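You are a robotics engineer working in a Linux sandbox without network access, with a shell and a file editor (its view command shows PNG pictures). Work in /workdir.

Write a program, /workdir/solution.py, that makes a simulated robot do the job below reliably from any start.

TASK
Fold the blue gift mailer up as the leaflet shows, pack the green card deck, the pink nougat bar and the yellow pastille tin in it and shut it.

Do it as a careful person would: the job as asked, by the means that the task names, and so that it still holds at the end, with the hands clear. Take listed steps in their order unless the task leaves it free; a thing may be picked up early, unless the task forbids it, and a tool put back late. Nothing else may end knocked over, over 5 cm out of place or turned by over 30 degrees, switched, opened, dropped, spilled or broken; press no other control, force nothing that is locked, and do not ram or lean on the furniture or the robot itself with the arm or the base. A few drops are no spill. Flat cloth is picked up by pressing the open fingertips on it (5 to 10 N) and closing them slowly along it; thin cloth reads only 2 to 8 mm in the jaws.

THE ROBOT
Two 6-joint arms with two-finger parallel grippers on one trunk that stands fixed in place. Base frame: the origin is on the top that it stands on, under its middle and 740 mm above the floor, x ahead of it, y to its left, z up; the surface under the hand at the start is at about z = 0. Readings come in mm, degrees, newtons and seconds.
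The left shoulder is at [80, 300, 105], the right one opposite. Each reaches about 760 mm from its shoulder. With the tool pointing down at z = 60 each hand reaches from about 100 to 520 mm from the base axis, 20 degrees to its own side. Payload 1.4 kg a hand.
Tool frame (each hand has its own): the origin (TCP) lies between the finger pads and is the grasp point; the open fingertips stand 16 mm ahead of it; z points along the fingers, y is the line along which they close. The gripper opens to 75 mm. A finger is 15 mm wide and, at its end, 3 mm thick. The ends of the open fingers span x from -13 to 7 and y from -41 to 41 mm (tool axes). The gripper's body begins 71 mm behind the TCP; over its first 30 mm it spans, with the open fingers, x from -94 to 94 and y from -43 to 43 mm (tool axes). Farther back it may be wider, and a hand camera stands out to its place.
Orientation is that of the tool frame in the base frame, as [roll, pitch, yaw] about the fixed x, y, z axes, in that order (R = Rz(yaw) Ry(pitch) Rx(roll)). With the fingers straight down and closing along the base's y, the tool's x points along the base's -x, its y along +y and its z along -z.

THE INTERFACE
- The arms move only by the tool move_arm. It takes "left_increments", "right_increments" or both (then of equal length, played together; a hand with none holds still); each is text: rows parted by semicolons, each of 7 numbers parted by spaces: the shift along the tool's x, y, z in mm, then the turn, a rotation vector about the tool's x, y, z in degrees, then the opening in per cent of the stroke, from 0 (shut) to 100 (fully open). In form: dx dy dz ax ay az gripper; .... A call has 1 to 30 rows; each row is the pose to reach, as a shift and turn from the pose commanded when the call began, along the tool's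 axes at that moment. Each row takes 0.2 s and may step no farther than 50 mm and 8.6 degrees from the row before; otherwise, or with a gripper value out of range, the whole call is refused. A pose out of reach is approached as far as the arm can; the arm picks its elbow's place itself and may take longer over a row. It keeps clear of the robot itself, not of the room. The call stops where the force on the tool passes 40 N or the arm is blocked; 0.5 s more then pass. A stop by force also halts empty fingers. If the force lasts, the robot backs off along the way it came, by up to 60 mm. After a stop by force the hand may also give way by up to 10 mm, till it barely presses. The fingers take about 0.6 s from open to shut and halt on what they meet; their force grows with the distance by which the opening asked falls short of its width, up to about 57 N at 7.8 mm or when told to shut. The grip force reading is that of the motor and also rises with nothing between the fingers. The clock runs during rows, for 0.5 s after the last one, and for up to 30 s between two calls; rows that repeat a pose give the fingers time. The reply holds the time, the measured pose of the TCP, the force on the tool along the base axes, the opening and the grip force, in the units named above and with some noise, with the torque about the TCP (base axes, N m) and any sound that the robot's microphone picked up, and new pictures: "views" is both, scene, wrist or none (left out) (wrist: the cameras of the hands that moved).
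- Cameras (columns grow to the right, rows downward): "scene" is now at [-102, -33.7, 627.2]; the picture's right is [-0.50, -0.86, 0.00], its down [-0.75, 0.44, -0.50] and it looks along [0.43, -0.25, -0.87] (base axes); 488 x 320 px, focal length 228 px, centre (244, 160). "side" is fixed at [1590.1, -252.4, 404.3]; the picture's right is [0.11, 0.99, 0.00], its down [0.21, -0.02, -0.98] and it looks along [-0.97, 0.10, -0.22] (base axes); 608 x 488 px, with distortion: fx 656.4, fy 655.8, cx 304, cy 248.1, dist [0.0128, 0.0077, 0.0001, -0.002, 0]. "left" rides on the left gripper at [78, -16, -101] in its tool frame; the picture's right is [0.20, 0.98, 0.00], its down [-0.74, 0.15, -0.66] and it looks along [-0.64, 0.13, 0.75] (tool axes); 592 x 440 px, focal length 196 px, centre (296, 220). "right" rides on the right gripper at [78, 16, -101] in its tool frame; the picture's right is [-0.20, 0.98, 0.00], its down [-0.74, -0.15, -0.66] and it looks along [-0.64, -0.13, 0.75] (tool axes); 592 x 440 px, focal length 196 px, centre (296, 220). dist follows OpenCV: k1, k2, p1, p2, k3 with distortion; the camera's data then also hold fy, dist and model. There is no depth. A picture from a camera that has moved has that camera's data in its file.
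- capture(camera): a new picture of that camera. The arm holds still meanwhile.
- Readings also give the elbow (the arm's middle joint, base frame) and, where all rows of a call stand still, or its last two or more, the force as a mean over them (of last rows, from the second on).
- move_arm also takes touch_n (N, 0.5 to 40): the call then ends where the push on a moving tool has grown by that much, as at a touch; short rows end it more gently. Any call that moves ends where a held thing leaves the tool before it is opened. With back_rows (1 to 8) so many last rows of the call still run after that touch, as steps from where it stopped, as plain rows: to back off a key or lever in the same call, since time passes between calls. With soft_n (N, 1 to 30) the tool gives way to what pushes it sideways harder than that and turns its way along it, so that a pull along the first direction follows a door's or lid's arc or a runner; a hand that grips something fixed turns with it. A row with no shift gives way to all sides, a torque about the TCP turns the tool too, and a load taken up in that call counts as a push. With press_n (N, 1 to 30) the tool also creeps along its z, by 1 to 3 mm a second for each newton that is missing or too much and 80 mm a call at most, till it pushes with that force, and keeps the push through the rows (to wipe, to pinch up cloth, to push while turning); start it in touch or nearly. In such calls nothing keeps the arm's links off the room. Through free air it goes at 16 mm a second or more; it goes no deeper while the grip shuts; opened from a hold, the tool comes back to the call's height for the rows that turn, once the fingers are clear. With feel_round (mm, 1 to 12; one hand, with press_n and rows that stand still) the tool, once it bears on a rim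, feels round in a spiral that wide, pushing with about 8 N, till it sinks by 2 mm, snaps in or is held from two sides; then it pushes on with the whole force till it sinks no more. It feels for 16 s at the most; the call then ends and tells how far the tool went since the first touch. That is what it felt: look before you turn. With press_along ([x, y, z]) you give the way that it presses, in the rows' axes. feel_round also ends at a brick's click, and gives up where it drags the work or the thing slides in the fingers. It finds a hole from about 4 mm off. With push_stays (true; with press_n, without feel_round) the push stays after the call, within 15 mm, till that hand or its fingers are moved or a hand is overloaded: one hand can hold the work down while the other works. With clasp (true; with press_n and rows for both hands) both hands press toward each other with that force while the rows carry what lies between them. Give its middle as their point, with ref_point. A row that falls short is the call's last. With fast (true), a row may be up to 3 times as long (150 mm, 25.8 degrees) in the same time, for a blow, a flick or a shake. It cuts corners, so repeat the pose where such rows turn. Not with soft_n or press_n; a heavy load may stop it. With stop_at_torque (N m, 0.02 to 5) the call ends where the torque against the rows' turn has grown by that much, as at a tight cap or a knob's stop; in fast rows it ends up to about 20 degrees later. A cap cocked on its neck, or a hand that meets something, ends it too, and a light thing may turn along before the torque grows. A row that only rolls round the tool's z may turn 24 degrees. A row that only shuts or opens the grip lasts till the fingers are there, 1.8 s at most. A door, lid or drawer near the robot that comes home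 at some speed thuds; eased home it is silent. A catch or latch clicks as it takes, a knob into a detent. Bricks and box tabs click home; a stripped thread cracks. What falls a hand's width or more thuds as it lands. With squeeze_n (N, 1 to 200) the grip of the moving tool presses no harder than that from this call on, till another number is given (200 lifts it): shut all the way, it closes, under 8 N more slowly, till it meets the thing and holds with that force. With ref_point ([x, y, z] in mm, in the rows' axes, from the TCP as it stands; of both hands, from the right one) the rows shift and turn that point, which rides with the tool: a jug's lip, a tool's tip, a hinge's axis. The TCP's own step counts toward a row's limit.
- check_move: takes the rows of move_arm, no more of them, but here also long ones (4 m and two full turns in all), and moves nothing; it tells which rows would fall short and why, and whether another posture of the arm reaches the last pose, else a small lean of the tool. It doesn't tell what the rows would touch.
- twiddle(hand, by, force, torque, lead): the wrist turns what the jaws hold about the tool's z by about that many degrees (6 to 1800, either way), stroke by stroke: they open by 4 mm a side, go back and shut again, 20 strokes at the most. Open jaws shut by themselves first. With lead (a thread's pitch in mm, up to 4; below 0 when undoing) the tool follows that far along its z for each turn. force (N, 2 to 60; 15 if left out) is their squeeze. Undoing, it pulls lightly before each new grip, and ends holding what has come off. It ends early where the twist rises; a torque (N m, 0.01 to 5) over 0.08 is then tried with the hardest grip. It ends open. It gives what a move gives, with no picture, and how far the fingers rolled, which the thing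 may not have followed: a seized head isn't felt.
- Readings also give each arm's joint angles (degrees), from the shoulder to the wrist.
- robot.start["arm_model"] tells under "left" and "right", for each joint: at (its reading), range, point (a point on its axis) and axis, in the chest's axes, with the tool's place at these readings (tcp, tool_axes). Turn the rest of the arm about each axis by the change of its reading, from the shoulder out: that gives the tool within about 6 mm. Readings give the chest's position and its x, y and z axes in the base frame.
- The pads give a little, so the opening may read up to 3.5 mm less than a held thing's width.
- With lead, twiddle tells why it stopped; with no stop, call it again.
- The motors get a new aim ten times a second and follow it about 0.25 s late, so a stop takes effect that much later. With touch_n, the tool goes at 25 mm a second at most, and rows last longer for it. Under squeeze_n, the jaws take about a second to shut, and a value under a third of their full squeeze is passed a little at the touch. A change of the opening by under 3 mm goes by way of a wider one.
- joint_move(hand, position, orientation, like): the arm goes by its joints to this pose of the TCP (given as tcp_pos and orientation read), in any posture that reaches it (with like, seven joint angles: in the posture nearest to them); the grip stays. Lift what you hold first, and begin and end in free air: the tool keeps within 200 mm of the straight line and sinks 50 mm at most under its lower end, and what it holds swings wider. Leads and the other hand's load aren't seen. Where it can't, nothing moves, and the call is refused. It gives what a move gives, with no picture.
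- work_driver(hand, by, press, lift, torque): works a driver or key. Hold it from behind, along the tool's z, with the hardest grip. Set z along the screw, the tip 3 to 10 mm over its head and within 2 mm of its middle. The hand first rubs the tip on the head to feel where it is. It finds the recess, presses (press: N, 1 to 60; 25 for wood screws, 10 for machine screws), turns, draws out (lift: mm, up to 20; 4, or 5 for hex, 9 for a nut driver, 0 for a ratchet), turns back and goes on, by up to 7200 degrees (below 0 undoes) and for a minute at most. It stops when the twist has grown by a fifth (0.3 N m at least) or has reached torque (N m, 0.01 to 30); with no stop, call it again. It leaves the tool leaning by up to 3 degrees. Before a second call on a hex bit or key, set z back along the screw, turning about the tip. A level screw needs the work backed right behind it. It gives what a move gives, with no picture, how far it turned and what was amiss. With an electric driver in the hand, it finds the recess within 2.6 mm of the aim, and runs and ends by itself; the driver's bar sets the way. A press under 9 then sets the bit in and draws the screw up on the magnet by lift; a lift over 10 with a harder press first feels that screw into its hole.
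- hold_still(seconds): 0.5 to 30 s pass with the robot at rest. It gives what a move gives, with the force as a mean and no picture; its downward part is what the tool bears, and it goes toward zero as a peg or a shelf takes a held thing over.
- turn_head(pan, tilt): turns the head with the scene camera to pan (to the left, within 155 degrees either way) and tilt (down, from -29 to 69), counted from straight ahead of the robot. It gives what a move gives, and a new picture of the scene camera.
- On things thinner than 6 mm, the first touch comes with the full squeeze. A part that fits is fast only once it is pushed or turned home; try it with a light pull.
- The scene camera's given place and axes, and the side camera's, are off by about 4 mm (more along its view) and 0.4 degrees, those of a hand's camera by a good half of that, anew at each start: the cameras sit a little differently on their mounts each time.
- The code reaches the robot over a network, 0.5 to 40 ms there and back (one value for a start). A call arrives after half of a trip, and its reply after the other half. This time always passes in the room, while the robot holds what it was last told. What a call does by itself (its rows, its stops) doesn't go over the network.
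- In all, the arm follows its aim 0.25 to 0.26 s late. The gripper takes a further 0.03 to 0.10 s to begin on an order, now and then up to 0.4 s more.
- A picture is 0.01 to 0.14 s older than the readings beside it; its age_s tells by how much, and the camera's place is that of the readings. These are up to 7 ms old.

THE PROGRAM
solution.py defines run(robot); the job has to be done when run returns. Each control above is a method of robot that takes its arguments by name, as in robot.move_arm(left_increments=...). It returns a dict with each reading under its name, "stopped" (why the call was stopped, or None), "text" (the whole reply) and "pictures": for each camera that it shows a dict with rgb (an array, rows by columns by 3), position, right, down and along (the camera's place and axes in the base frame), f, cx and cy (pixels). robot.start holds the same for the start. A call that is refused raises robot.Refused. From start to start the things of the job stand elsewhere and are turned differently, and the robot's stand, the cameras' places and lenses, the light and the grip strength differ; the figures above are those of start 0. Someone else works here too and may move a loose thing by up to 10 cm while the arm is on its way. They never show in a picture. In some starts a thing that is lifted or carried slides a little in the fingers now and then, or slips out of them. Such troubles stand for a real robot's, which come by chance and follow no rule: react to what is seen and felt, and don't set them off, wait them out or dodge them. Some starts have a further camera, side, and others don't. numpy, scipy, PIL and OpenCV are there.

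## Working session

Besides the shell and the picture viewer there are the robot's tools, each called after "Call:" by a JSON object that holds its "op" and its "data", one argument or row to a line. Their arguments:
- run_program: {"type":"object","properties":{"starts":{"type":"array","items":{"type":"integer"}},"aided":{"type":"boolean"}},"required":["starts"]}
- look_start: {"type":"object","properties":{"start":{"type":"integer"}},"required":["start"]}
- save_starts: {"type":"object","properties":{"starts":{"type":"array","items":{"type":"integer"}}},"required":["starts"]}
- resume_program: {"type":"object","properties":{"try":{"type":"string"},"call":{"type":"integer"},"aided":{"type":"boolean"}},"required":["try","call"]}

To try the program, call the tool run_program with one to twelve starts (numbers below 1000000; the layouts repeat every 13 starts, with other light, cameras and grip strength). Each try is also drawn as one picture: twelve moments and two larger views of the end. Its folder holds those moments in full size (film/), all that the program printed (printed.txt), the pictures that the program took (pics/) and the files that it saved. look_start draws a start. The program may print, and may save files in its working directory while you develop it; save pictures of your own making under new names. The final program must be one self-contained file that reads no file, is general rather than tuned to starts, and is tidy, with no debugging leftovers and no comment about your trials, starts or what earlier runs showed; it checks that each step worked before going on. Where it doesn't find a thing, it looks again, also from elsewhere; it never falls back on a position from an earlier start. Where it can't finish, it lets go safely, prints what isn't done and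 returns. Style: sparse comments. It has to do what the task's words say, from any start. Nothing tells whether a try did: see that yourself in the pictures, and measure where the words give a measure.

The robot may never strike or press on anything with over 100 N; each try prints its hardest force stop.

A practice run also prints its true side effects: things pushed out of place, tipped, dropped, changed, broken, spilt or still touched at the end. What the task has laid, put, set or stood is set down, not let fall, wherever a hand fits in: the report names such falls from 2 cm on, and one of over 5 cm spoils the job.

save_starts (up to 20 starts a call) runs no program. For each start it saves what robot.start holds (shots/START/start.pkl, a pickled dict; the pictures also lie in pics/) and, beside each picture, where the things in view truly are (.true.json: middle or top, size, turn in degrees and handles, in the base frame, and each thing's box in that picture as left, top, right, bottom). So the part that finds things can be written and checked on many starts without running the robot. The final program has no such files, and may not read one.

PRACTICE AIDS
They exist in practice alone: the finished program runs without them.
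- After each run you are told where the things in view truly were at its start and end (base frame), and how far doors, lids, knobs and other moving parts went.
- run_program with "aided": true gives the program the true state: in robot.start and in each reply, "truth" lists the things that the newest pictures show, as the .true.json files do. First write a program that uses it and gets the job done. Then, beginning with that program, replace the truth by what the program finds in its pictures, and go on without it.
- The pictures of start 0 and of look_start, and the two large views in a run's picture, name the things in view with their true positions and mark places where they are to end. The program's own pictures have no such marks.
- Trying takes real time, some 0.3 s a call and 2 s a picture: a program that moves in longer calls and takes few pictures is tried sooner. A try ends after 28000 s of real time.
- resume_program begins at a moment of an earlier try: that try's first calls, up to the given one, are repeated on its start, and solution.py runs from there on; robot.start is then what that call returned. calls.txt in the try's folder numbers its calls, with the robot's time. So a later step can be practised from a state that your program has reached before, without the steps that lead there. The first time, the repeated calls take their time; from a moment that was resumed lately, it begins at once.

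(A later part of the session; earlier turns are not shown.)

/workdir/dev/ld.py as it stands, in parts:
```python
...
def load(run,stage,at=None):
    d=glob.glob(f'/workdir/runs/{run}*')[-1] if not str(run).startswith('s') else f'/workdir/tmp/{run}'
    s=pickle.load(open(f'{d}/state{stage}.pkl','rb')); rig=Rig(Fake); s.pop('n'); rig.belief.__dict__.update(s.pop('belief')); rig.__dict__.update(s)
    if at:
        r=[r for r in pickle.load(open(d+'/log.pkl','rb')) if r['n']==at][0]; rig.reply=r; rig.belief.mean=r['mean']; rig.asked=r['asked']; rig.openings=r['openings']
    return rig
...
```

```bash
cd /workdir && for s in 67 69 74 68 72; do echo "=== $s"; awk '/^> lock_side right/{f=1} f{print} /RETRY|^== done 6/{if(f)exit}' runs/084_start$s/out.txt | grep -v '^ *fit' | cut -c1-150 | sed -E 's/ +/ /g' | head -28; done
```

```text
=== 67
> lock_side right call 282 t634
 m 283 t637 l d[1 0 0] F[-1 0 -2] o33.7 | 252 67 2 -88 0
 m 286 t642 l d[-1 0 -1] F[0 0 1] o2.7 | 253 68 2 -88 0 F84 ri10
 m 287 t645 r d[ 1 12 3] F[-1 3 4] o37.1 | 259 69 2 -87 1 F81 ri92
 m 288 t646 l d[ 3 -1 1] F[-1 0 -2] o2.7 | 259 68 2 -87 1 F89 rfe92 rbe90 rt60 ri106
 m 289 t649 r d[1 0 1] F[-2 -3 1] o8.5 | 259 68 2 -87 1 rfe90 rt58 ri122
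 m 290 t651 r d[2 3 1] F[0 1 2] o14.3 | 259 68 2 -87 1 rt50
 > seat_tabs right call 290 t651
 m 291 t652 r d[2 0 4] F[-2 -2 7] o13.9 | 260 68 2 -87 1
 !! 292 stopp stopped in row 2 (right hand): the held thing left the tool; the commanded pose is now the measured one
 m 292 t652 r d[10 5 14] F[ 0 -2 0] o16.3 | 260 68 2 -87 1
RETRY ['fold_side:2021', 'lock_side:1998', 'seat_tabs:1976'] a move ended early: stopped in row 2 (right hand): the held thing left the tool; the comm
=== 69
> lock_side right call 262 t623
 m 263 t626 l d[-1 -1 0] F[0 1 2] o33.6 | 233 132 2 -96 0 ri11
 m 265 t629 l d[ 3 -3 2] F[-1 2 3] o2.7 | 237 131 2 -96 0 F81 B76 rfe102 rbe100 ro92 ri10
 m 266 t634 r d[2 7 1] F[1 4 1] o25.6 | 238 130 2 -96 0 rfe92 rbe92 ro90 rt56 ri106
 m 267 t635 l d[ 4 -4 4] F[ 0 2 10] o2.9 | 238 130 2 -96 0 F89 rfe90 rbe89 ri113
 m 268 t637 r d[1 0 1] F[-1 3 2] o13.0 | 238 130 2 -96 0 rt54 ri120
 m 269 t639 r d[1 2 1] F[0 2 0] o18.4 | 238 130 2 -96 0 rt48
 m 270 t641 r d[ 1 -2 1] F[ 0 -1 0] o10.1 | 238 130 2 -96 0 rt54 ri123
 m 271 t642 r d[1 1 1] F[-1 1 1] o15.4 | 238 129 2 -96 0 rt50
 > seat_tabs right call 271 t642
 m 272 t643 r d[ 2 -1 3] F[-2 -2 5] o15.5 | 238 129 2 -96 0
 m 273 t644 r d[7 2 7] F[-1 0 9] o15.4 | 238 129 2 -96 0
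 m 274 t645 r d[6 2 8] F[ 0 -1 13] o16.3 | 238 129 2 -96 0 B77
 m 275 t647 r d[5 0 4] F[-1 -1 3] o13.3 | 238 129 2 -96 0
 m 276 t649 r d[5 2 4] F[1 1 6] o18.2 | 238 129 2 -96 0 ri121
 m 277 t653 r d[13 3 10] F[ 1 1 12] o8.5 | 238 129 2 -96 0 rt57
 m 278 t654 r d[13 5 10] F[ 2 2 14] o13.1 | 238 129 2 -96 0 B79 rt55
 m 279 t658 r d[20 7 16] F[ 1 -2 22] o8.3 | 238 129 2 -96 0 rt58
 m 280 t659 r d[20 7 16] F[ 2 1 20] o12.6 | 238 129 2 -96 0 ri119
 m 281 t662 r d[24 7 18] F[ 2 1 25] o8.5 | 238 129 2 -96 0
 m 282 t664 r d[23 8 17] F[ 4 0 26] o13.0 | 237 129 2 -96 0 rt63 ri113
 m 283 t666 r d[24 8 20] F[ 6 -1 33] o8.6 | 237 129 2 -96 0 ri116
 m 284 t668 r d[24 10 20] F[ 4 2 32] o12.8 | 237 129 2 -96 0 B81 rt66 ri111
 m 285 t670 r d[21 7 21] F[ 2 -1 38] o8.6 | 237 129 2 -96 0 rt68
 m 286 t672 r d[22 8 20] F[ 3 0 37] o12.8 | 237 129 2 -96 0 rt70 ri107
 m 287 t673 r d[4 3 6] F[ 0 -3 8] o13.0 | 237 129 2 -96 0
 m 288 t674 l d[ 3 -5 3] F[1 1 2] o2.7 | 237 129 2 -96 0 F83
 m 289 t678 r d[ 1 -1 -1] F[ 0 -1 0] o29.8 | 235 128 2 -97 0 B66 rbe86 ro59 rt39 ri74
=== 74
> lock_side right call 243 t504
 m 244 t507 l d[ 3 1 -1] F[-1 0 -1] o34.3 | 239 33 2 -84 0 L-1
 m 246 t510 l d[-1 2 0] F[0 0 1] o2.7 | 240 33 2 -84 0 F83
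 m 247 t514 r d[1 7 1] F[-1 1 1] o33.3 | 243 35 2 -83 0 rfe92 rt68 ri95
 m 248 t515 l d[1 0 0] F[ 0 -1 1] o2.7 | 243 33 3 -83 1 F90 rfe90 ri101
 m 249 t518 r d[1 1 0] F[1 1 0] o8.5 | 243 34 2 -83 0 ri111
 m 250 t519 r d[1 4 1] F[0 0 0] o12.9 | 243 34 2 -83 0 rt66
 > seat_tabs right call 250 t519
 m 251 t520 r d[1 0 1] F[ 0 -2 1] o12.9 | 243 34 2 -83 0
 m 252 t521 r d[3 6 3] F[1 3 4] o12.6 | 243 35 2 -84 0
 m 253 t521 r d[3 6 5] F[ 0 1 11] o12.9 | 243 35 2 -84 0
 m 254 t524 r d[4 6 6] F[-2 -4 14] o8.5 | 243 35 2 -83 0 rt68
 m 255 t526 r d[5 7 8] F[0 0 0] o12.6 | 243 35 2 -83 0 rt66
 m 256 t529 r d[20 19 14] F[-1 1 21] o8.8 | 243 35 2 -83 0 ri113
 m 257 t531 r d[19 21 13] F[ 1 2 16] o13.6 | 243 35 2 -83 0 rt70 ri106
 m 258 t533 r d[22 23 15] F[ 1 1 24] o8.8 | 243 35 2 -83 0 ri110
 m 259 t535 r d[23 24 16] F[ 2 3 24] o12.9 | 243 35 2 -83 0 ri107
 !! 260 stopp stopped in row 9 (right hand): the force on the tool passed its limit at 42 N (the readings are from after the stop); the commanded pos
 m 260 t537 r d[30 29 26] F[-1 -1 20] o8.5 | 242 35 2 -83 0 ri109
 m 261 t540 r d[4 7 9] F[ 0 -1 1] o12.9 | 242 35 2 -83 0 rt68
 m 262 t545 r d[30 29 17] F[ 3 2 21] o8.8 | 242 35 2 -83 0 rt70
 m 263 t551 r d[28 31 16] F[ 4 3 22] o13.6 | 242 35 2 -83 0 ri106
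 !! 264 stopp stopped in row 9 (right hand): the force on the tool passed its limit at 45 N (the readings are from after the stop); the commanded pos
 m 264 t554 r d[32 32 27] F[ 0 -3 19] o8.8 | 242 35 2 -83 0 ri109
 m 265 t556 r d[4 2 8] F[0 0 0] o12.9 | 242 35 2 -83 0 rt68
 m 266 t557 r d[-1 -2 -2] F[ 0 0 -2] o12.9 | 241 34 2 -83 0
 m 267 t558 l d[0 0 1] F[ 1 -1 -2] o2.7 | 241 32 2 -83 0 F84
 m 268 t561 r d[-2 -3 -2] F[0 0 0] o29.9 | 242 29 3 -84 1 B71 rbe88 ro66 rt42 ri68
=== 68
> lock_side right call 238 t535
 m 239 t538 l d[0 1 0] F[ 1 0 -1] o33.6 | 250 82 2 -90 0
 m 241 t541 l d[-1 0 0] F[-1 2 1] o2.6 | 251 82 2 -91 0 F83
 m 242 t545 r d[1 5 1] F[0 4 0] o34.3 | 254 83 2 -90 0 rfe91 rt68 ri96
 m 243 t546 l d[ 2 -1 1] F[-2 -1 1] o2.6 | 254 80 2 -90 0 F90 ri101
 m 244 t548 r d[0 0 0] F[0 0 0] o8.4 | 254 81 2 -90 0 ri111
 m 245 t550 r d[1 2 0] F[0 1 0] o13.7 | 254 81 2 -90 0 rt66
 > seat_tabs right call 245 t550
 m 246 t551 r d[1 1 1] F[0 0 1] o12.7 | 254 82 2 -90 0
 m 247 t552 r d[4 3 4] F[0 0 2] o12.7 | 254 82 2 -90 0
 m 248 t552 r d[3 3 6] F[ 0 0 12] o13.0 | 254 82 2 -90 0
 m 249 t555 r d[3 2 5] F[1 1 8] o8.6 | 254 82 2 -90 0 rt68
 m 250 t556 r d[3 3 4] F[ 0 -2 6] o12.7 | 254 82 2 -90 0 ri110
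 m 251 t559 r d[13 5 12] F[-1 -1 17] o8.6 | 254 82 2 -90 0 ri111
 m 252 t561 r d[14 6 12] F[ 1 0 18] o12.7 | 254 82 2 -90 0 rt69 ri108
 m 253 t563 r d[17 6 15] F[ 1 -1 23] o8.6 | 254 82 2 -90 0 ri110
 m 254 t564 r d[17 7 15] F[ 2 -2 23] o13.7 | 254 82 2 -90 0 ri106
 m 255 t567 r d[20 6 15] F[ 0 -2 26] o9.8 | 254 82 2 -90 0 ri110
 m 256 t568 r d[20 7 16] F[ 1 0 24] o13.9 | 254 82 2 -90 0
 m 257 t571 r d[24 7 20] F[ 2 -4 34] o8.6 | 253 82 2 -90 0
 !! 258 heard click, click
 m 258 t572 r d[24 8 18] F[ 2 -2 31] o13.7 | 253 82 2 -90 0 rt80 ri99
 m 259 t574 r d[21 6 21] F[ 0 -3 38] o9.1 | 253 83 2 -90 0 B82 rt83 ri97
 m 260 t576 r d[21 8 20] F[ 0 -2 38] o13.2 | 253 83 2 -90 0 rt86 ri94
 m 261 t577 r d[5 3 5] F[1 2 8] o13.2 | 253 83 2 -90 0
 m 262 t578 l d[0 0 0] F[ 1 -2 1] o2.6 | 253 83 2 -90 0 F84
 m 263 t581 r d[0 1 0] F[0 0 0] o30.0 | 253 83 2 -90 0
 m 264 t583 l d[ 0 0 -1] F[-1 0 -2] o33.6 | 253 83 2 -90 0
=== 72
> lock_side right call 254 t507
 m 255 t510 l d[ 0 -1 0] F[-1 2 -1] o34.0 | 247 35 2 -84 0 ri10
 m 257 t514 l d[-1 0 0] F[0 1 0] o2.7 | 248 35 2 -84 0 F83 lo0
 m 258 t517 r d[0 6 0] F[1 2 0] o33.7 | 251 37 2 -83 0 rfe92 rbe90 rt68 ri95
 m 259 t518 l d[ 1 -2 1] F[-1 0 0] o2.7 | 251 35 3 -83 1 F90 ri105
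 m 260 t520 r d[0 1 0] F[0 1 1] o8.8 | 251 35 3 -83 1 rfe90 ri111
 m 261 t522 r d[0 3 0] F[ 0 0 -1] o12.9 | 251 35 3 -83 1 rt67 ri109
 > seat_tabs right call 261 t522
 m 262 t522 r d[1 1 1] F[-1 -1 0] o12.9 | 251 36 2 -83 0
 m 263 t523 r d[3 5 3] F[-1 1 6] o12.9 | 250 36 2 -83 0 ri111
 m 264 t526 r d[9 8 9] F[-1 -1 16] o8.8 | 250 36 2 -83 0 ri113
 m 265 t528 r d[10 9 9] F[ 1 1 16] o12.9 | 250 37 2 -83 0 rt69 ri108
 m 266 t530 r d[12 10 11] F[-4 -4 20] o8.5 | 250 37 2 -83 0 ri110
 m 267 t532 r d[12 11 11] F[ 1 1 20] o12.6 | 250 37 2 -82 0
 m 268 t534 r d[15 12 12] F[ 0 0 22] o8.8 | 250 37 2 -82 0
 m 269 t535 r d[15 14 12] F[-1 0 23] o12.9 | 250 37 2 -82 0
 m 270 t538 r d[18 13 14] F[ 1 0 24] o8.8 | 250 37 2 -82 0
 m 271 t539 r d[17 15 14] F[ 2 0 23] o12.6 | 250 37 2 -82 0
 m 272 t542 r d[24 17 18] F[-1 -1 33] o8.8 | 250 37 2 -82 0 rt72 ri108
 !! 273 heard click, click
 m 273 t543 r d[24 18 18] F[ 0 -2 33] o12.9 | 250 37 2 -82 0 rt80 ri99
 !! 274 stopp stopped in row 8 (right hand): the force on the tool passed its limit at 41 N (the readings are from after the stop); the commanded pos
 m 274 t546 r d[23 19 25] F[-2 -3 17] o8.8 | 250 37 2 -82 0 B82 rt82
 m 275 t547 r d[-1 0 4] F[-2 -2 17] o12.9 | 250 37 2 -82 0 ri97
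 m 276 t548 r d[-3 -3 -2] F[ 0 -1 0] o12.9 | 249 37 2 -82 0
 m 277 t549 l d[0 0 1] F[1 0 1] o2.7 | 249 37 3 -83 1 F86
 m 278 t551 r d[-3 -4 -3] F[ 1 0 -1] o29.9 | 249 37 3 -83 1
 m 279 t553 l d[-2 1 -2] F[ 0 1 -2] o33.7 | 248 37 2 -83 0
```

```bash
cd /workdir && sed -n 1,45p dev/trace.py | cut -c1-330; cat dev/ld.py | cut -c1-250
```

```text
# ================= development tracing (not part of the final program)
import pickle, time, traceback, os, functools
np.set_printoptions(precision=1, suppress=True, linewidth=220)
DEV = dict(out=None, truth={}, n=0, log=[], depth=0, ims=[], dir='.', first=0, last=99, state=None)
def say(*a): print(' ' * DEV['depth'] + ' '.join(map(str, a)), file=DEV['out'], flush=True)
def short(n): return ''.join(w[0] for w in n.split()) if ' ' in n else n[0].upper()
TRUE_NAMES = {'front wall': 'front', 'back wall': 'back', 'tuck flap': 'tuck', 'lid tuck': 'tuck'}
for _s in HANDS: TRUE_NAMES.update({f'{_s} outer wall': f'{_s} outer', f'{_s} wall top': f'{_s} top', f'{_s} inner wall': f'{_s} inner', f'front {_s} ear': f'{_s} front ear', f'back {_s} ear': f'{_s} back ear', f'{_s} lid wing': f'{_s} wing', f'lid {_s} wing': f'{_s} wing'})
def true_line(rig):
    T, B = DEV['truth'], rig.belief; b = T.get('base'); o = []
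    if b and 'centre' in b: o.append('box %s err %s z%.0f t%s' % (B.mean[PLACE], np.r_[B.mean[PLACE][:2] - b['centre'][:2], wrap(B.mean[PLACE][2] - b['yaw'])], b['centre'][2], b.get('tilt')))
    if (type(rig.robot).__name__ == 'Sim'): o[-1:] = ['box %s t%s' % (B.mean[PLACE], b['tilt'])] + ['%s%s' % (h[0], (inv(B.box) @ rig.pose(h) - inv(planar(*b['centre'][:2], b['yaw'])) @ rig.robot.body(h + 'tip'))[:3, 3]) for h in HANDS if rig.asked[h][0] > 0]
    for c in CREASES:
        t = T.get(c, {}).get('now', np.nan)
        if abs(t) > 2 or abs(B.angles[c]) > 2: o.append('%s %.0f/%.0f' % (short(c), B.angles[c], t))
    return ' '.join(o)
_call, _fit = Rig.call, Belief.fit
def call(self, control, **k):
    v = _call(self, control, **k); r = self.reply; DEV['n'] += 1; DEV['rig'] = self
    for t in r.get('truth') or []:
        n = t['name'].replace('blue gift mailer', '').strip() or 'base'; DEV['truth'][TRUE_NAMES.get(n, n)] = t
    odd = {a: b for a, b in r.items() if 'reach' in a or a in ('sound', 'heard') or 'leant' in a or a == 'stopped' and b}
    if odd: say('!!', DEV['n'], *[a[:5] + ' ' + str(b).replace('the arm would ', '') for a, b in odd.items()])
    if control == 'move_arm' and DEV.get('moves'):
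        T = DEV['truth']; b = T.get('base', {}); old = DEV.setdefault('old', {}); ch = ['%s%.0f' % (short(c), T[c]['now']) for c in CREASES if 'now' in T.get(c, {}) and abs(T[c]['now'] - old.get(c, 0)) > 1.5 and not old.update({c: T[c]['now']})]
        say('m', DEV['n'], 't%.0f' % r['clock'], *['%s d%s F%s o%.1f' % (h[0], (self.pose(h) - self.goal(h))[:3, 3].round().astype(int), self.force(h).round().astype(int), self.width(h)) for h in HANDS if h + '_increments' in k or DEV['moves'] == 2], '|', *['%.0f' % x for x in (*b.get('centre', ()), b.get('yaw', 0), b.get('tilt'
    if not (type(self.robot).__name__ == 'Sim'): DEV['log'].append(dict(r, n=DEV['n'], mean=self.belief.mean.copy(), cov=self.belief.cov.copy() if v else None, asked=dict(self.asked), openings=dict(self.openings), more=dict(items=dict(self.items), loads=dict(self.loads), packed=list(self.packed), clicks=self.clicks, grasps=dict(
    return v
def fit(self, views):
    m = _fit(self, views); say('fit', DEV['n'], ''.join(v.name[0] for v in views), '%.2f' % m, true_line(DEV['rig']))
    for v in views:
        im = v.rgb[..., ::-1].astype(np.uint8).copy(); im[cv2.morphologyEx(v.hidden, cv2.MORPH_GRADIENT, np.ones((2, 2))) > 0] = (0, 255, 255); px, n, *_ = self.contour(v)
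        if len(px):
            for p, f in zip(px, self.edge_offsets(v, px, n, np.full(len(px), 2.5))[1]): cv2.circle(im, tuple(np.round(p).astype(int)), 1, (0, 255, 0) if f else (0, 0, 255), -1)
        cv2.imwrite('%s/ov_%03d_%s.jpg' % (DEV['dir'], DEV['n'], v.name[0]), im if v.name == 'scene' else im[::-1, ::-1])
    return m
Rig.call, Belief.fit = call, fit
def brief(a):
    if isinstance(a, Stage): return ''
    if isinstance(a, np.ndarray) and a.shape == (4, 4): return str(np.r_[a[:3, 3], heading(a[:, 0])].round())
    if isinstance(a, list) and len(a) > 5 or getattr(a, 'ndim', 0) > 2: return '..'
    if isinstance(a, (list, tuple)): return '(' + ','.join(map(brief, a[:3])) + ')'
    return '%.1f' % a if isinstance(a, float) else '' if callable(a) else str(a)[:30]
exec(open('/workdir/dev/ex.py').read())
import pickle,glob
def load(run,stage,at=None):
    d=glob.glob(f'/workdir/runs/{run}*')[-1] if not str(run).startswith('s') else f'/workdir/tmp/{run}'
    s=pickle.load(open(f'{d}/state{stage}.pkl','rb')); rig=Rig(Fake); s.pop('n'); rig.belief.__dict__.update(s.pop('belief')); rig.__dict__.update(s)
    if at:
        r=[r for r in pickle.load(open(d+'/log.pkl','rb')) if r['n']==at][0]; rig.reply=r; rig.belief.mean=r['mean']; rig.asked=r['asked']; rig.openings=r['openings']
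    return rig
def views_at(run,stage,n):
    rig=load(run,stage,n); r=rig.reply; st=[{h:f(h) for h in HANDS} for f in(rig.joints,rig.width)]
    return rig,[rig.belief.mount(View(k,p,*st,r['more']['loads'])) for k,p in r['pictures'].items()]
```

```bash
cd /workdir && cat > dev/walls.py <<'E'
import sys,re,pickle,glob
def scan(d):
    T={};out=[];on=False
    for l in open(d+'/out.txt'):
        s=l.strip()
        if s.startswith('m '):
            for k,v in re.findall(r' ([A-Za-z]+)(-?\d+)',s.split('|')[1]): T[k]=v
            T['Fz']=re.findall(r'F\[\s*(-?\d+)\s+(-?\d+)\s+(-?\d+)',s)[-1][2]; T['n']=T.get('n',0)+1
        if s.startswith('== 6') or s.startswith('== 7'): on=True; side='r' if s[3]=='6' else 'l'; out.append('\n   '+side)
        if s.startswith('== 8'): break
        if not on: continue
        st=lambda:'%s/%s/%s'%(T.get('F'),T.get('B'),T.get(side+'t',0))
        if s.startswith('> roll_side'): out.append('roll '+st())
        if s.startswith('> lock_side'): out.append('lock '+st())
        if s.startswith('> seat_tabs'): out.append('seat '+st()); T['n']=0
        if 'heard' in s and 'click' in s: out.append('click%d@%d(%sN)'%(s.count('click'),T['n'],T['Fz']))
        if 'stopp' in s and s.startswith('!!'): out.append('STOP')
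        if s.startswith('RETRY'): out.append('RETRY '+st())
        if s.startswith('== done'): out.append('end '+st())
    print(d[-12:],*out)
for d in sys.argv[1:]: scan(d)
E
python dev/walls.py runs/083_start{53,63,64} runs/084_start{65,67,68,69,70,71,72,73,74,76}
```

```text
/083_start53 
   r roll 89/92/0 lock 76/81/65 seat 89/81/67 click2@12(39N) end 84/83/86 
   l roll 84/83/0 lock 84/83/62 seat 90/83/69 click2@6(20N) STOP end 85/83/90
/083_start63 
   r roll 88/92/0 lock 81/92/63 RETRY 83/76/62 roll 91/87/38 lock 75/58/42 RETRY 75/58/42 roll 88/91/38 lock 75/58/42 RETRY 75/58/42
/083_start64 
   r roll 89/92/0 lock 80/90/64 seat 90/81/67 click2@12(36N) end 84/82/86 
   l roll 84/82/0 lock 84/82/63 seat 89/82/70 click2@6(20N) STOP STOP end 89/82/90
/084_start65 
   r roll 88/88/2 lock 78/81/63 seat 90/81/66 STOP click2@14(35N) STOP end 84/83/85 
   l roll 84/83/2 lock 84/83/63 seat 90/83/69 click2@6(20N) STOP end 85/83/90
/084_start67 
   r roll 89/85/0 lock 93/77/64 seat 89/77/50 STOP RETRY 89/77/50 RETRY 78/81/39 RETRY 78/75/39
/084_start68 
   r roll 89/83/0 lock 79/80/63 seat 90/80/66 click2@12(34N) end 84/82/86 
   l roll 84/82/0 lock 84/82/62 seat 89/82/70 click2@6(16N) STOP end 84/82/89
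/084_start69 
   r roll 77/90/0 lock 72/80/61 seat 89/76/50 RETRY 77/66/39 STOP RETRY 77/66/39 RETRY 77/86/39
/084_start70 
   r roll 89/84/0 lock 81/81/63 seat 91/81/69 click2@11(25N) STOP end 85/82/87 
   l roll 85/82/2 lock 85/82/62 seat 89/82/70 click2@4(14N) STOP end 85/82/89
/084_start71 
   r roll 89/86/0 lock 79/82/63 seat 90/81/68 click2@10(30N) STOP end 85/82/86 
   l roll 85/82/0 lock 85/82/62 seat 90/82/70 click2@4(19N) STOP end 85/82/90
/084_start72 
   r roll 89/84/0 lock 78/81/63 seat 90/81/67 click2@11(33N) STOP end 86/82/82 
   l roll 86/82/0 lock 86/82/63 seat 89/82/70 click2@5(20N) end 84/82/89
/084_start73 
   r roll 89/86/0 lock 77/83/63 seat 90/81/65 click2@12(37N) STOP end 85/82/82 
   l roll 85/82/2 lock 85/82/62 seat 90/82/79 click2@2(2N) STOP end 84/82/89
/084_start74 
   r roll 89/84/0 lock 78/81/63 seat 90/81/66 STOP STOP RETRY 78/71/42 RETRY 77/87/42 RETRY 85/71/40
/084_start76 
   r roll 86/87/0 lock 76/81/64 seat 90/81/63 click2@12(33N) end 84/82/86 
   l roll 84/82/0 lock 84/82/62 seat 90/82/69 click2@6(15N) STOP STOP end 90/82/89
```

```bash
cd /workdir && for s in 69 74; do echo "=== $s"; awk '/> brace_walls/{n++} n==2{print} n==2&&/RETRY/{exit}' runs/084_start$s/out.txt | awk '/^ *fit/{l=$0;next} {if(l)print l; l=""; print}' | sed -E 's/ +/ /g' | cut -c1-190 | head -20; done; python - <<'E'
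import pickle,numpy as np
for s,ns in ((69,range(238,250)),(74,range(215,230))):
    L={r['n']:r for r in pickle.load(open(f'/workdir/runs/084_start{s}/log.pkl','rb'))}
    print(s,[(n,L[n]['left_wrist_torque'][1],round(L[n]['left_contact_force'][2])) for n in ns])
E
```

```text
=== 69
 > brace_walls left call 318 t744
 m 319 t746 r d[4 3 5] F[-2 -2 4] o2.7 | 264 131 6 -101 4 F83
 m 320 t751 l d[-1 0 1] F[2 2 0] o57.8 | 265 131 6 -101 4
 fit 323 lrs 0.59 box [ 276.2 127.9 -100. ] err [11.2 -3.1 1. ] z6 t4 F 90/83 B 63/62 lfe 103/96 lbe 93/86 rfe 92/89 rbe 95/86 rw 2/-3 ro 53/52 rt 46/39 ri 8/74
 m 324 t756 l d[13 -9 15] F[ 0 1 10] o57.8 | 264 130 5 -100 4 B82 lbe92
 m 325 t757 l d[ 12 -16 24] F[ 0 0 16] o57.4 | 265 130 5 -100 3 B86 lbe94
 m 326 t758 l d[ 11 -16 24] F[ 0 2 14] o57.4 | 265 130 4 -100 3
 m 327 t759 l d[ 10 -16 24] F[ 0 2 15] o57.4 | 266 129 4 -100 2
 m 328 t760 l d[ 9 -16 25] F[ 2 1 15] o57.4 | 266 129 4 -99 2
 m 329 t762 r d[-2 -1 0] F[1 2 1] o33.8 | 273 124 2 -95 0 F77 lbe91
 fit 332 lrs 0.83 box [277.8 127.7 -95.4] err [ 4.8 3.7 -0.4] z2 t0 F 77/77 B 85/86 lfe 103/96 lbe 93/91 rfe 92/89 rbe 95/86 rw 1/-3 ro 53/52 rt 46/40 ri 8/74
RETRY ['fold_side:2019', 'raise_side:1929', 'brace_walls:1874'] the front and back walls do not stand upright box [277.8 127.7 -95.4] err [ 4.8 3.7 -0.4] z2 t0 F 77/77 B 85/86 lfe 103/96 lbe
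=== 74
 > brace_walls left call 291 t596
 m 292 t599 r d[10 6 6] F[-4 -2 6] o2.7 | 260 43 5 -84 3 F82
 m 293 t604 l d[ 1 -1 0] F[2 0 2] o57.5 | 260 43 5 -84 3
 fit 296 lrs 0.33 box [250.8 55.8 -94. ] err [ -9.2 12.8 -10. ] z5 t3 F 90/82 B 68/68 lfe 98/86 lbe 90/83 rfe 95/90 rbe 95/88 rw 6/1 ro 58/51 rt 27/41 ri 3/68
 m 297 t609 l d[14 -5 14] F[1 2 7] o57.5 | 259 43 4 -84 2 B86 lbe87
 m 298 t610 l d[ 19 -11 22] F[-1 -1 10] o57.5 | 259 43 4 -84 2 B87
 m 299 t611 l d[ 17 -12 23] F[1 1 9] o57.5 | 259 43 4 -84 2
 m 300 t612 l d[ 17 -11 22] F[0 0 9] o57.5 | 259 43 4 -84 2
 m 301 t612 l d[ 16 -11 24] F[ 3 -1 8] o57.5 | 259 43 4 -84 2 lbe86
 m 302 t614 r d[1 0 0] F[ 0 1 -2] o33.7 | 268 40 2 -79 0 F77 lbe81
 fit 305 lrs 0.88 box [270. 41.3 -78.6] err [2. 1.3 0.4] z2 t0 F 78/77 B 86/87 lfe 98/86 lbe 90/81 rfe 95/90 rbe 95/88 rw 5/1 ro 59/51 rt 27/41 ri 2/68
RETRY ['fold_side:2019', 'raise_side:1929', 'brace_walls:1874'] the front and back walls do not stand upright box [270. 41.3 -78.6] err [2. 1.3 0.4] z2 t0 F 78/77 B 86/87 lfe 98/86 lbe 90/81
69 [(238, -0.23, 6), (239, -0.45, 15), (240, 0.04, 15), (241, -0.07, 15), (242, -0.07, 15), (243, -0.07, 15), (244, -0.07, 15), (245, -0.49, 13), (246, -0.52, 13), (247, -0.24, 15), (248, 0.09, 16), (249, 0.02, 15)]
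74 [(215, -0.17, 4), (216, -0.34, 10), (217, -0.24, 8), (218, -0.33, 11), (219, -0.25, 8), (220, -0.19, 9), (221, -0.02, 9), (222, 0.17, 9), (223, 0.12, 9), (224, 0.12, 9), (225, 0.12, 9), (226, 0.12, 9), (227, -0.06, 9), (228, -0.01, 10), (229, 0.0, 8)]
```

```bash
cd /workdir && sed -n 1,275p src/e_fold.py
```

```text
# ---------------------------------------------------------------- the front wall

PINS = [tool((x, 38, CARD + 3), azimuth, lean, spin) for x, lean in ((-15, 30), (-35, 20), (-35, 40))
        for spin in (90, 135, 45) for azimuth in (0, -25)]
WALKS = list(itertools.product(HANDS, (42, 62, -42)))
WALK_OPENING = 44
WORK_AREA = [(120, -150), (170, -255), (290, -255), (310, 0), (280, 305), (150, 305), (120, 200)]


def on_front(finger, angle, under, yaw, roll, lean):
    """A right hand with one finger against the front wall, its tip reaching that far under the wall's edge."""
    pose = turn(yaw * Z) @ turn(roll * Y) @ tool((0, 0, 0), 90, lean)
    radius, under = (73, under) if angle + lean < 90 else (73 - under, 0)
    point = apply(fold({"front": angle})["front"], (23 * finger, -54 - radius, 0))
    return shift(*point) @ pose @ shift(-5, -finger * (WALK_OPENING / 2 + 1), under)


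# Poses and pushes by which the fingertips lift the wall's edge by friction, in turns, and then fold the wall.
LANDING = shift(y=-4, z=0.5) @ on_front(-1, 0, 0, -4, -2, 0)
WALK = [(on_front(*pace), 7) for pace in (
    (-1, 0, 0.5, -4, -2, 0), (-1, 1.2, 0, -4, -2, 0), (-1, 3, 0, -4, 3.5, 0), (1, 3, 2.8, 4, 3.5, 0),
    (1, 6, 2.8, 4, -4.5, 3), (-1, 6, 6.3, -4, -4.5, 5), (-1, 13, 6.3, -4, 9, 8), (1, 13, 13, 6, 9, 10),
    (1, 26, 12, 10, 4, 10))]
ARC = [(on_front(1, angle, 12, np.interp(angle, (26, 90), (10, 0)), 0, np.interp(angle, (80, 120), (10, 3))),
        np.interp(angle, (26, 70), (5.5, 1.5))) for angle in np.linspace(36, 139, 11)]


def walk_ease(rig, box, hand, offset):
    """The best way for the other hand to pin the base while this one folds the front wall, with its ease."""
    poses = [box @ mirrored(hand, shift(offset) @ pose) for pose, _ in ARC[::-2] + [(shift(z=25) @ LANDING, 0)] + WALK]
    ease = rig.ease(hand, poses, rig.room(hand, WALK_OPENING, rig.fixtures, REST, floor=-20))
    if ease < 0:
        return ease - 20, None
    wall = [slab(fold({"front": 137}, box)["front"], PANELS["front"][3])] + rig.fixtures
    rooms = [rig.room(OTHER[hand], 0, wall, rig.belief.aim(hand, pose)[0], floor=-20) for pose in poses[:7:3]]
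    room, pin = rig.best([mirrored(hand, pin) for pin in PINS], lambda pin: rig.ease(
        OTHER[hand], [shift(z=z) @ box @ pin for z in (0, 30)], lambda q: min(room(q) for room in rooms)), 20)
    return min(ease, room), pin


def best_place(rig, angles, borne, regions, cost, ease, enough):
    """The pose of the mailer, folded to these angles, that best weighs the ease of the work against a cost.

    It stands clear with the borne points on the table. Regions give the least and most x, y and yaw to start from."""
    def free(box):
        there = apply(box, shape)
        return fixture_gap(rig, there) > 10 and feet_gap(there) > 55 and inside_table(rig, apply(box, borne)).min() > 15

    def some(low, high, count, origin=np.eye(4)):
        boxes = (origin @ planar(*place) for place in rig.random.uniform(low, high, (40 * count, 3)))
        return itertools.islice(filter(free, boxes), count)

    def worth(box):
        return min(enough, ease(box), 1.5 * fixture_gap(rig, apply(box, shape)) - 14) - cost(box)

    shape, leaders = rim_points(angles), []
    places = [box for region in regions for box in some(*region, 300 // len(regions))]
    for reach in np.outer((1, 0.6, 0.4, 0.2, 0), (30, 30, 10)):
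        for box in sorted(places, key=cost):
            if leaders and leaders[0][0] >= enough - cost(box):
                break
            leaders = sorted([*leaders, (worth(box), box)], key=lambda pair: -pair[0])[:5]
        places = [box for _, leader in leaders for box in some(-reach, reach, 12, leader)]
    if not leaders:
        raise Trouble("there is no room to work")
    return leaders[0][1]


def way_length(a, b):
    return norm([*(a - b)[:2, 3], 2 * turn_of(inv(a) @ b)[2]])


def front_ease(rig, box):
    return rig.best(WALKS, lambda walk: walk_ease(rig, box, *walk)[0], 18)[0]


def front_place(rig, near):
    """A pose of the blank at which the hands have room to fold its front wall."""
    def cost(box):
        return way_length(box, near) / 70 + way_length(box, rig.belief.box) / 140

    regions = [((190, -200, -120), (340, 240, -60))] * 4 + [((250, 250, -150), (330, 330, -120))]
    return best_place(rig, {}, PANELS["back"][3], regions, cost, lambda box: front_ease(rig, box), 18)


def fold_front(rig):
    belief = rig.belief
    rig.rest()
    walks = sorted(WALKS, key=lambda walk: -body_gap(
        belief.aim(walk[0], belief.box @ mirrored(walk[0], shift(walk[1]) @ LANDING))[0]))
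    _, (hand, offset) = rig.best(walks, lambda walk: walk_ease(rig, belief.box, *walk)[0], 12)
    other, pin = OTHER[hand], walk_ease(rig, belief.box, hand, offset)[1]
    if pin is None:
        raise Trouble("the front wall is out of reach")

    def place(pose):
        return belief.box @ mirrored(hand, shift(offset) @ pose)

    def steps(course, speed, down=0, wait=0):
        return [Step(rig.pushing(hand, place(pose), push * belief.box[:3, 1] - down * Z), None, speed, wait)
                for pose, push in course]

    rig.travel(other, shift(z=30) @ belief.box @ pin, 0)
    check(rig, other, "scene", moved=1)
    rig.go(other, Step(shift(z=6) @ belief.box @ pin))
    rig.press(other, belief.box @ pin, CARD, 24)
    for _ in range(3):
        rig.travel(hand, place(shift(0, -5, 25) @ LANDING), WALK_OPENING)
        check(rig, hand, moved=1)
        rig.go(hand, Step(shift(z=5) @ place(LANDING), speed=60))
        rig.touch(hand, place(LANDING), 0)
        rig.go(hand, *steps(WALK[:1], 60, 9), *steps(WALK[:2], 10), *steps(WALK[2:], 60, wait=0.2))
        if gauge(rig, "front", (0, 40), hand) > 16:
            break
        rig.go(hand, Step(place(shift(0, -10, 25) @ LANDING)))
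    else:
        raise Trouble("no finger got under the front wall")
    rig.go(hand, *steps(ARC, 60), Step(wait=4), *steps(ARC[:2:-1], 100), Step(place(shift(0, -12, 18) @ ARC[3][0])))
    rig.go(other, Step(shift(z=30) @ belief.box @ pin))
    gauge(rig, "front", (0, 100), hand, other)
    rig.rest()


def raise_front(rig):
    later = lid_place(rig)
    place = front_place(rig, later)
    lifter = np.vstack(hand_shapes("left", 0)[:5])
    rig.work_areas = [WORK_AREA, apply(place @ shift(y=-30), PANELS["front"][3]),
                      np.vstack([apply(later @ shift(x) @ LID_ENTRY, lifter) for x in (0, -40)])]
    clear_area(rig, slide_way(rig, place) + [blend(place, later, 0.5), later])
    slide(rig, place, lambda box: front_ease(rig, box))
    fold_front(rig)


# ---------------------------------------------------------------- the back wall

WING_TIP = np.array([146, 202, 0])
TILT = turn(-9 * X, WING_TIP) @ turn(10 * Y, WING_TIP)
LID_ENTRY = mirrored("left", tool((54, 268, 5), 160, 57, -90))
FRONT_GRIPS = [tool((x, -54, 50), 180, lean, spin) for x, lean in ((55, 30), (55, 10), (45, -15), (-30, -10))
               for spin in (180, 0)]
SIDE_GRIPS = [tool((52, -54, 51), 180, lean, 180) for lean in (38, 22, 46)]
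BASE_PINS = [tool((55, y, CARD), *attitude) for y, *attitude in (
    (0, 135, 20, 120), (-12, 150, 20, 135), (-12, 165, 30, 150), (0, 165, 40, 150))]
SIDE_PIN = tool((208, 25, CARD), 90, 0, 180)
BEND_PLACE = planar(218, 10, -88)
FINGER_EDGES = np.array([(x, side * thick, z) for a, b in zip(FINGER, FINGER[1:4])
                         for z, low, thick in np.linspace(a, b, 12) for x in (low, 5) for side in (1, -1)])


def on_wall(hand, box, front, grip):
    return box @ turn((90 - front) * X, PANELS["front"][1]) @ mirrored(hand, grip)


def grip_ease(rig, hand, boxes, front, grips=FRONT_GRIPS):
    """A hand's best grip on the front wall for taking the mailer through these poses, with its ease."""
    clearance = rig.room(hand, 30, rig.fixtures, REST, floor=-15)
    boxes = [*boxes, shift(z=40) @ boxes[0]]
    return rig.best(grips, lambda grip: rig.ease(hand, [on_wall(hand, box, front, grip) for box in boxes], clearance), 20)


def grips_card(rig, hand):
    return rig.openings[hand] == 0 and 0.8 < rig.width(hand) < 6


def holds_front(rig, hand):
    return grips_card(rig, hand) and hand in rig.grasps and hand not in rig.loads


def take_front(rig, hand, boxes, grips):
    """Grips the front wall so that the hand can take the mailer through these poses."""
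    if holds_front(rig, hand):
        if any(np.allclose(grip, rig.grasps[hand]) for grip in grips):
            return holding(rig, hand)
        let_go(rig, hand)
    belief = rig.belief
    grip = rig.grasps[hand] = grip_ease(rig, hand, [belief.box, *boxes], belief.angles["front"], grips)[1]

    def over(height):
        return shift(z=height) @ on_wall(hand, belief.box, belief.angles["front"], grip)

    for _ in range(4):
        box = belief.box
        rig.travel(hand, over(40), 34)
        check(rig, hand, moved=2)
        if norm((belief.box - box)[:3, 3]) < 12:
            break
    rig.go(hand, Step(over(38)), Step(over(0), speed=80), Step(opening=0, wait=0.6), squeeze_n=40)
    if not grips_card(rig, hand):
        raise Trouble(f"the {hand} hand missed the front wall")
    return holding(rig, hand)


def holding(rig, hand):
    """For a hand that grips the front wall, a function that gives its step to a pose of the mailer and a wall angle."""
    grip = inv(rig.belief.panels()["front"]) @ rig.goal(hand)
    return lambda box, front=rig.belief.angles["front"]: Step(fold({"front": front}, box)["front"] @ grip, speed=80)


def let_go(rig, hand):
    rig.grasps.pop(hand, None)
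    rig.go(hand, Step(opening=34, wait=0.4), Step(shift(z=45) @ rig.goal(hand)))


def against(flaps, angles, spot, attitude):
    """The shut right hand against the outer face of flaps that lie in one plane, its tip at a spot of the blank."""
    panel = fold(angles)[flaps[0]]
    pose = shift(*apply(panel, (*spot, 0))) @ attitude
    points = apply(inv(panel) @ pose, FINGER_EDGES)
    over = np.any([(abs(points - middle[:3, 3]) < half + 2)[:, :2].all(1)
                   for name, middle, half in STRIPS if name in flaps], 0)
    return shift(*-points[over, 2].max() * panel[:3, 2]) @ pose


def flattest(rig, poses):
    """The first of these poses that the left hand takes with ease."""
    room = rig.room("left", 0, rig.fixtures, REST, floor=-16)
    return rig.best(poses, lambda pose: rig.ease("left", [pose], room), 16)[1]


def behind_corner(rig, box, back):
    """The left hand bearing the lid's corner with the back wall at this angle. It slips outwards as it lifts."""
    slant, skew, lid, x = (np.interp(back, (0, 25, 90), values) for values in (
        (-20, 8, 22), (33, 14, 8), (0, 11, 12), (52, 53, 61)))
    return flattest(rig, (box @ mirrored("left", against(
        ("lid", "tuck"), {"back": back, "lid": lid}, (x, 264 + back / 6),
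        turn((back + lid) * X) @ tool((0, 0, 0), 180 + slant + more / 3, 90 - skew - more, -90)))
                          for more in range(0, 36 - int(skew), 2)))


def behind_wing(rig, box, back):
    """The left hand bearing the lid close to the back wall, turned as far behind the wing as the arm allows."""
    skew = np.interp(back, (10, 20, 35, 60, 85, 110, 140), (42, 33, 15, 0, -8, -18, -28))
    lid = fold({"back": back, "lid": rig.belief.angles["lid"]})["lid"]
    return flattest(rig, (box @ mirrored("left", lid @ tool((72, 146 + back / 10, -1), 218 + more / 2, 90 - skew - more, -15)
                                         @ shift(-5)) for more in range(0, 30, 3)))


def pin_ease(rig, box):
    """The best way for the right hand to pin the base while the left one raises the lid, with its ease."""
    room = rig.room("right", 0, rig.fixtures, rig.belief.aim("left", behind_corner(rig, box, 90))[0], floor=-30)
    return rig.best(BASE_PINS, lambda pin: rig.ease("right", [box @ pin, shift(z=30) @ box @ pin], room), 20)


def lid_place(rig):
    """A pose of the blank at which the left hand can get under the lid and raise it."""
    course = [shift(-40, 0, 20) @ LID_ENTRY, LID_ENTRY]
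    sweep = np.vstack([apply(fold({"back": back})["lid"], PANELS["right wing"][3]) for back in range(0, 61, 10)])
    room = rig.room("left", 0, rig.fixtures, REST, floor=-30)

    def ease(box):
        least = min(norm(apply(box, [-115, -62, 0]) - FEET[1]) - 70, fixture_gap(rig, apply(box, sweep)) - 12,
                    rig.ease("left", [box @ pose for pose in course], room))
        if least < 0:
            return least
        return min(least, grip_ease(rig, "right", [box, box @ TILT], 76)[0], pin_ease(rig, box)[0],
                   rig.ease("left", [behind_corner(rig, box, back) for back in (25, 88)], room) + 4)

    return best_place(rig, {"front": 76}, np.vstack([PANELS["base"][3], WING_TIP]), [((190, 0, -105), (270, 260, -70))],
                      lambda box: way_length(box, BEND_PLACE) / 50, ease, 18)


def hand_over(rig, hand, way, grips):
    """Where a hand cannot reach the mailer, the other one takes it along the first part of the way."""
    def ease(count):
        return min(grip_ease(rig, other, way[:count + 1], front)[0] if count else np.inf,
                   grip_ease(rig, hand, [way[count], way[-1]], front, grips)[0] + 14 * (count == 0))

    other, front = OTHER[hand], rig.belief.angles["front"]
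    if count := rig.best(range(len(way)), ease)[1]:
        rig.travel(hand, REST)
        rig.go(other, *map(take_front(rig, other, way[1:count + 1], FRONT_GRIPS), way[1:count + 1]))
        rig.belief.expect_box(way[count], 5)
```

```bash
cd /workdir && cat dev/sub.py && sed -n 275,361p src/e_fold.py && grep -n "def check" -A42 src/d_start.py
```

```text
def sub(f,a,b,n=1):
    import glob
    f=glob.glob('/workdir/src/%s*.py'%f)[0] if len(f)==1 else f
    s=open(f).read(); assert a in s,(f,a); open(f,'w').write(s.replace(a,b) if n==0 else s.replace(a,b,n))
def redef(f,name,text):
    import glob,re
    f=glob.glob('/workdir/src/%s*.py'%f)[0]
    s=open(f).read(); m=re.search(r'^def %s\(.*?(?=^\S|\Z)'%name,s,re.S|re.M); assert m,name
    tail=m[0][len(m[0].rstrip()):]
    open(f,'w').write(s[:m.start()]+(text.strip('\n')+tail if text else '')+s[m.end():])
        rig.belief.expect_box(way[count], 5)
        let_go(rig, other)
        rig.travel(other, REST)


def bring(rig, hand, place, later=(), grips=FRONT_GRIPS):
    """Takes the mailer by its front wall to a place and keeps hold of it."""
    if not holds_front(rig, hand):
        hand_over(rig, hand, slide_way(rig, place)[::2], grips)
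    way = slide_way(rig, place, lambda boxes: grip_ease(rig, hand, boxes, rig.belief.angles["front"], grips)[0])[2::2]
    rig.go(hand, *map(take_front(rig, hand, [*way, *later], grips), way))
    rig.belief.expect_box(place, 5)
    check(rig, "scene", hand)
    return holding(rig, hand)


def get_under_lid(rig):
    """Tilts the blank by its front wall so that the left fingertips fit under the lid."""
    place = lid_place(rig)
    hold = bring(rig, "right", place, [place @ TILT])
    box = rig.belief.box
    rig.travel("left", box @ shift(-38, 0, 20) @ LID_ENTRY, 0)
    rig.go("right", hold(box @ TILT))
    rig.go("left", Step(box @ shift(-33) @ LID_ENTRY), Step(box @ LID_ENTRY, speed=60))
    rig.go("right", hold(box @ shift(-5)))
    let_go(rig, "right")


def pin_down(rig, pin, opening=0):
    rig.travel("right", shift(z=25) @ rig.belief.box @ pin, opening)
    rig.go("right", Step(shift(z=6) @ rig.belief.box @ pin))
    rig.press("right", rig.belief.box @ pin, CARD, 18)


def swing_back(rig, behind, most, least):
    """Bends the back wall to the most angle with the left hand and lets it spring back, to the least or more."""
    belief = rig.belief
    _, most = rig.best(range(most, most - 16, -3), lambda back: rig.ease("left", [behind(rig, belief.box, back)]), 6)
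    there, home = ([Step(behind(rig, belief.box, back)) for back in np.linspace(*ends, 8)]
                   for ends in ((belief.angles["back"] + 5, most), (most, least - 7)))
    rig.go("left", *there, Step(wait=4), *home)
    rig.go("right", Step(rig.pose("right")), Step(shift(z=30) @ rig.pose("right")))
    for crease in ("lid", "left wing", "right wing"):
        belief.expect(crease, belief.angles[crease], 8)
    gauge(rig, "back", (0, 100), "scene", *HANDS)


def lift_lid(rig):
    """Bends the back wall far enough for the lid to stand by itself."""
    belief = rig.belief
    get_under_lid(rig)
    pin_down(rig, pin_ease(rig, belief.box)[1])
    belief.expect("back", 4, 2)
    belief.expect("lid", 2, 2)
    check(rig, "scene", *HANDS, moved=6)
    swing_back(rig, behind_corner, 94, 35)


def bend_place(rig):
    """The nearest pose of the mailer at which the left hand can fold the lid right over it."""
    belief = rig.belief
    rooms = {hand: rig.room(hand, 0, rig.fixtures, REST, floor=-30) for hand in HANDS}
    course = [inv(BEND_PLACE) @ behind_wing(rig, BEND_PLACE, back) for back in (30, 60, 110, 140)]

    def ease(box):
        return min(rig.ease("left", [box @ pose for pose in course], rooms["left"]),
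                   rig.ease("right", [box @ SIDE_PIN], rooms["right"]),
                   grip_ease(rig, "right", [belief.box, box], belief.angles["front"])[0])

    if ease(belief.box) > 10:
        return belief.box
    return best_place(rig, belief.angles, PANELS["right inner"][3], [((140, -30, -100), (250, 130, -65))],
                      lambda box: way_length(box, belief.box) / 50, ease, 14)


def bend_back(rig):
    belief, place = rig.belief, bend_place(rig)
    if way_length(belief.box, place) > 1:
        rig.travel("left", REST)
        bring(rig, "right", place)
        let_go(rig, "right")
    pin_down(rig, SIDE_PIN, 52)
    start = inv(belief.box) @ behind_wing(rig, belief.box, belief.angles["back"] - 12)
    rig.travel("left", flattest(rig, [belief.box @ shift(-85, -y) @ start for y in (0, 8, 16)]), 0)
    check(rig, "scene", *HANDS, moved=3)
    rig.go("left", Step(belief.box @ start))
    swing_back(rig, behind_wing, 137, 62)
55:def check(rig, *cameras, moved=0.0, spans=()):
56-    """Brings the mailer's place and angles up to date. Each span lists angles that some creases may have."""
57-    belief, views, fits = rig.belief, rig.look(*cameras), []
58-    belief.cov[PLACE, PLACE] += np.diag([1, 1, 0.16]) * moved ** 2
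59-    mean, cov = belief.mean.copy(), belief.cov.copy()
60-    for reach in (0, 30, 120, 280):
61-        if reach:
62-            views += [] if any(view.name == "scene" for view in views) else rig.look("scene")
63-            belief.mean, belief.cov = np.r_[mean[:ANGLES.start], belief.mean[ANGLES]], cov.copy()
64-            head, = [belief.mount(view) for view in views if view.name == "scene"]
65-            belief.expect_box(find_moved(head, belief, reach), 6)
66-        for guesses in spans:
67-            views = [belief.mount(view) for view in views] if reach else views
68-            angles = max(guesses, key=lambda guess: likeness(views, belief.panels(guess), list(guess)[-1]))
69-            for crease, angle in angles.items():
70-                belief.expect(crease, angle, 4)
71-        fits.append((belief.fit(views) - min(reach, 120) / 1000, belief.mean, belief.cov))
72-        if fits[-1][0] > 0.78:
73-            break
74-    share, belief.mean, belief.cov = max(fits, key=lambda fit: fit[0])
75-    if share < 0.5:
76-        belief.mean, belief.cov = mean, cov
77-        raise Trouble("the mailer is not as it should be")
78-    return views
79-
80-
81-def gauge(rig, crease, limits, *cameras):
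82-    check(rig, *cameras, moved=2, spans=[span(crease, *limits)])
83-    return rig.belief.angles[crease]
84-
85-
86-def calibrate(rig, hand):
87-    """Learns an arm's errors from pictures of the blank taken in different postures."""
88-    edges = apply(rig.belief.box, SAMPLES[::10])
89-    clearance, options, views = rig.room(hand, STROKE, floor=35), [], []
90-    for x, y, z, azimuth, lean, spin in rig.random.uniform((-200, -200, 70, 0, 0, 0), (200, 200, 130, 360, 40, 360),
91-                                                           (2500, 6)):
92-        pose = tool(edges.mean(0) + [x, y, z], azimuth, lean, spin)
93-        rays = apply(inv(pose), edges) - [77, 0, -117]
94-        worth = ((rays @ [-0.64, 0, 0.75] > 0.68 * norm(rays, axis=1)) / norm(rays, axis=1)).sum()
95-        options.append((worth, pose))
96-    options = [(worth, solve(hand, pose)[0]) for worth, pose in sorted(options, key=lambda option: -option[0])[:1000]
97-               if rig.ease(hand, [pose], clearance) > 12]
```

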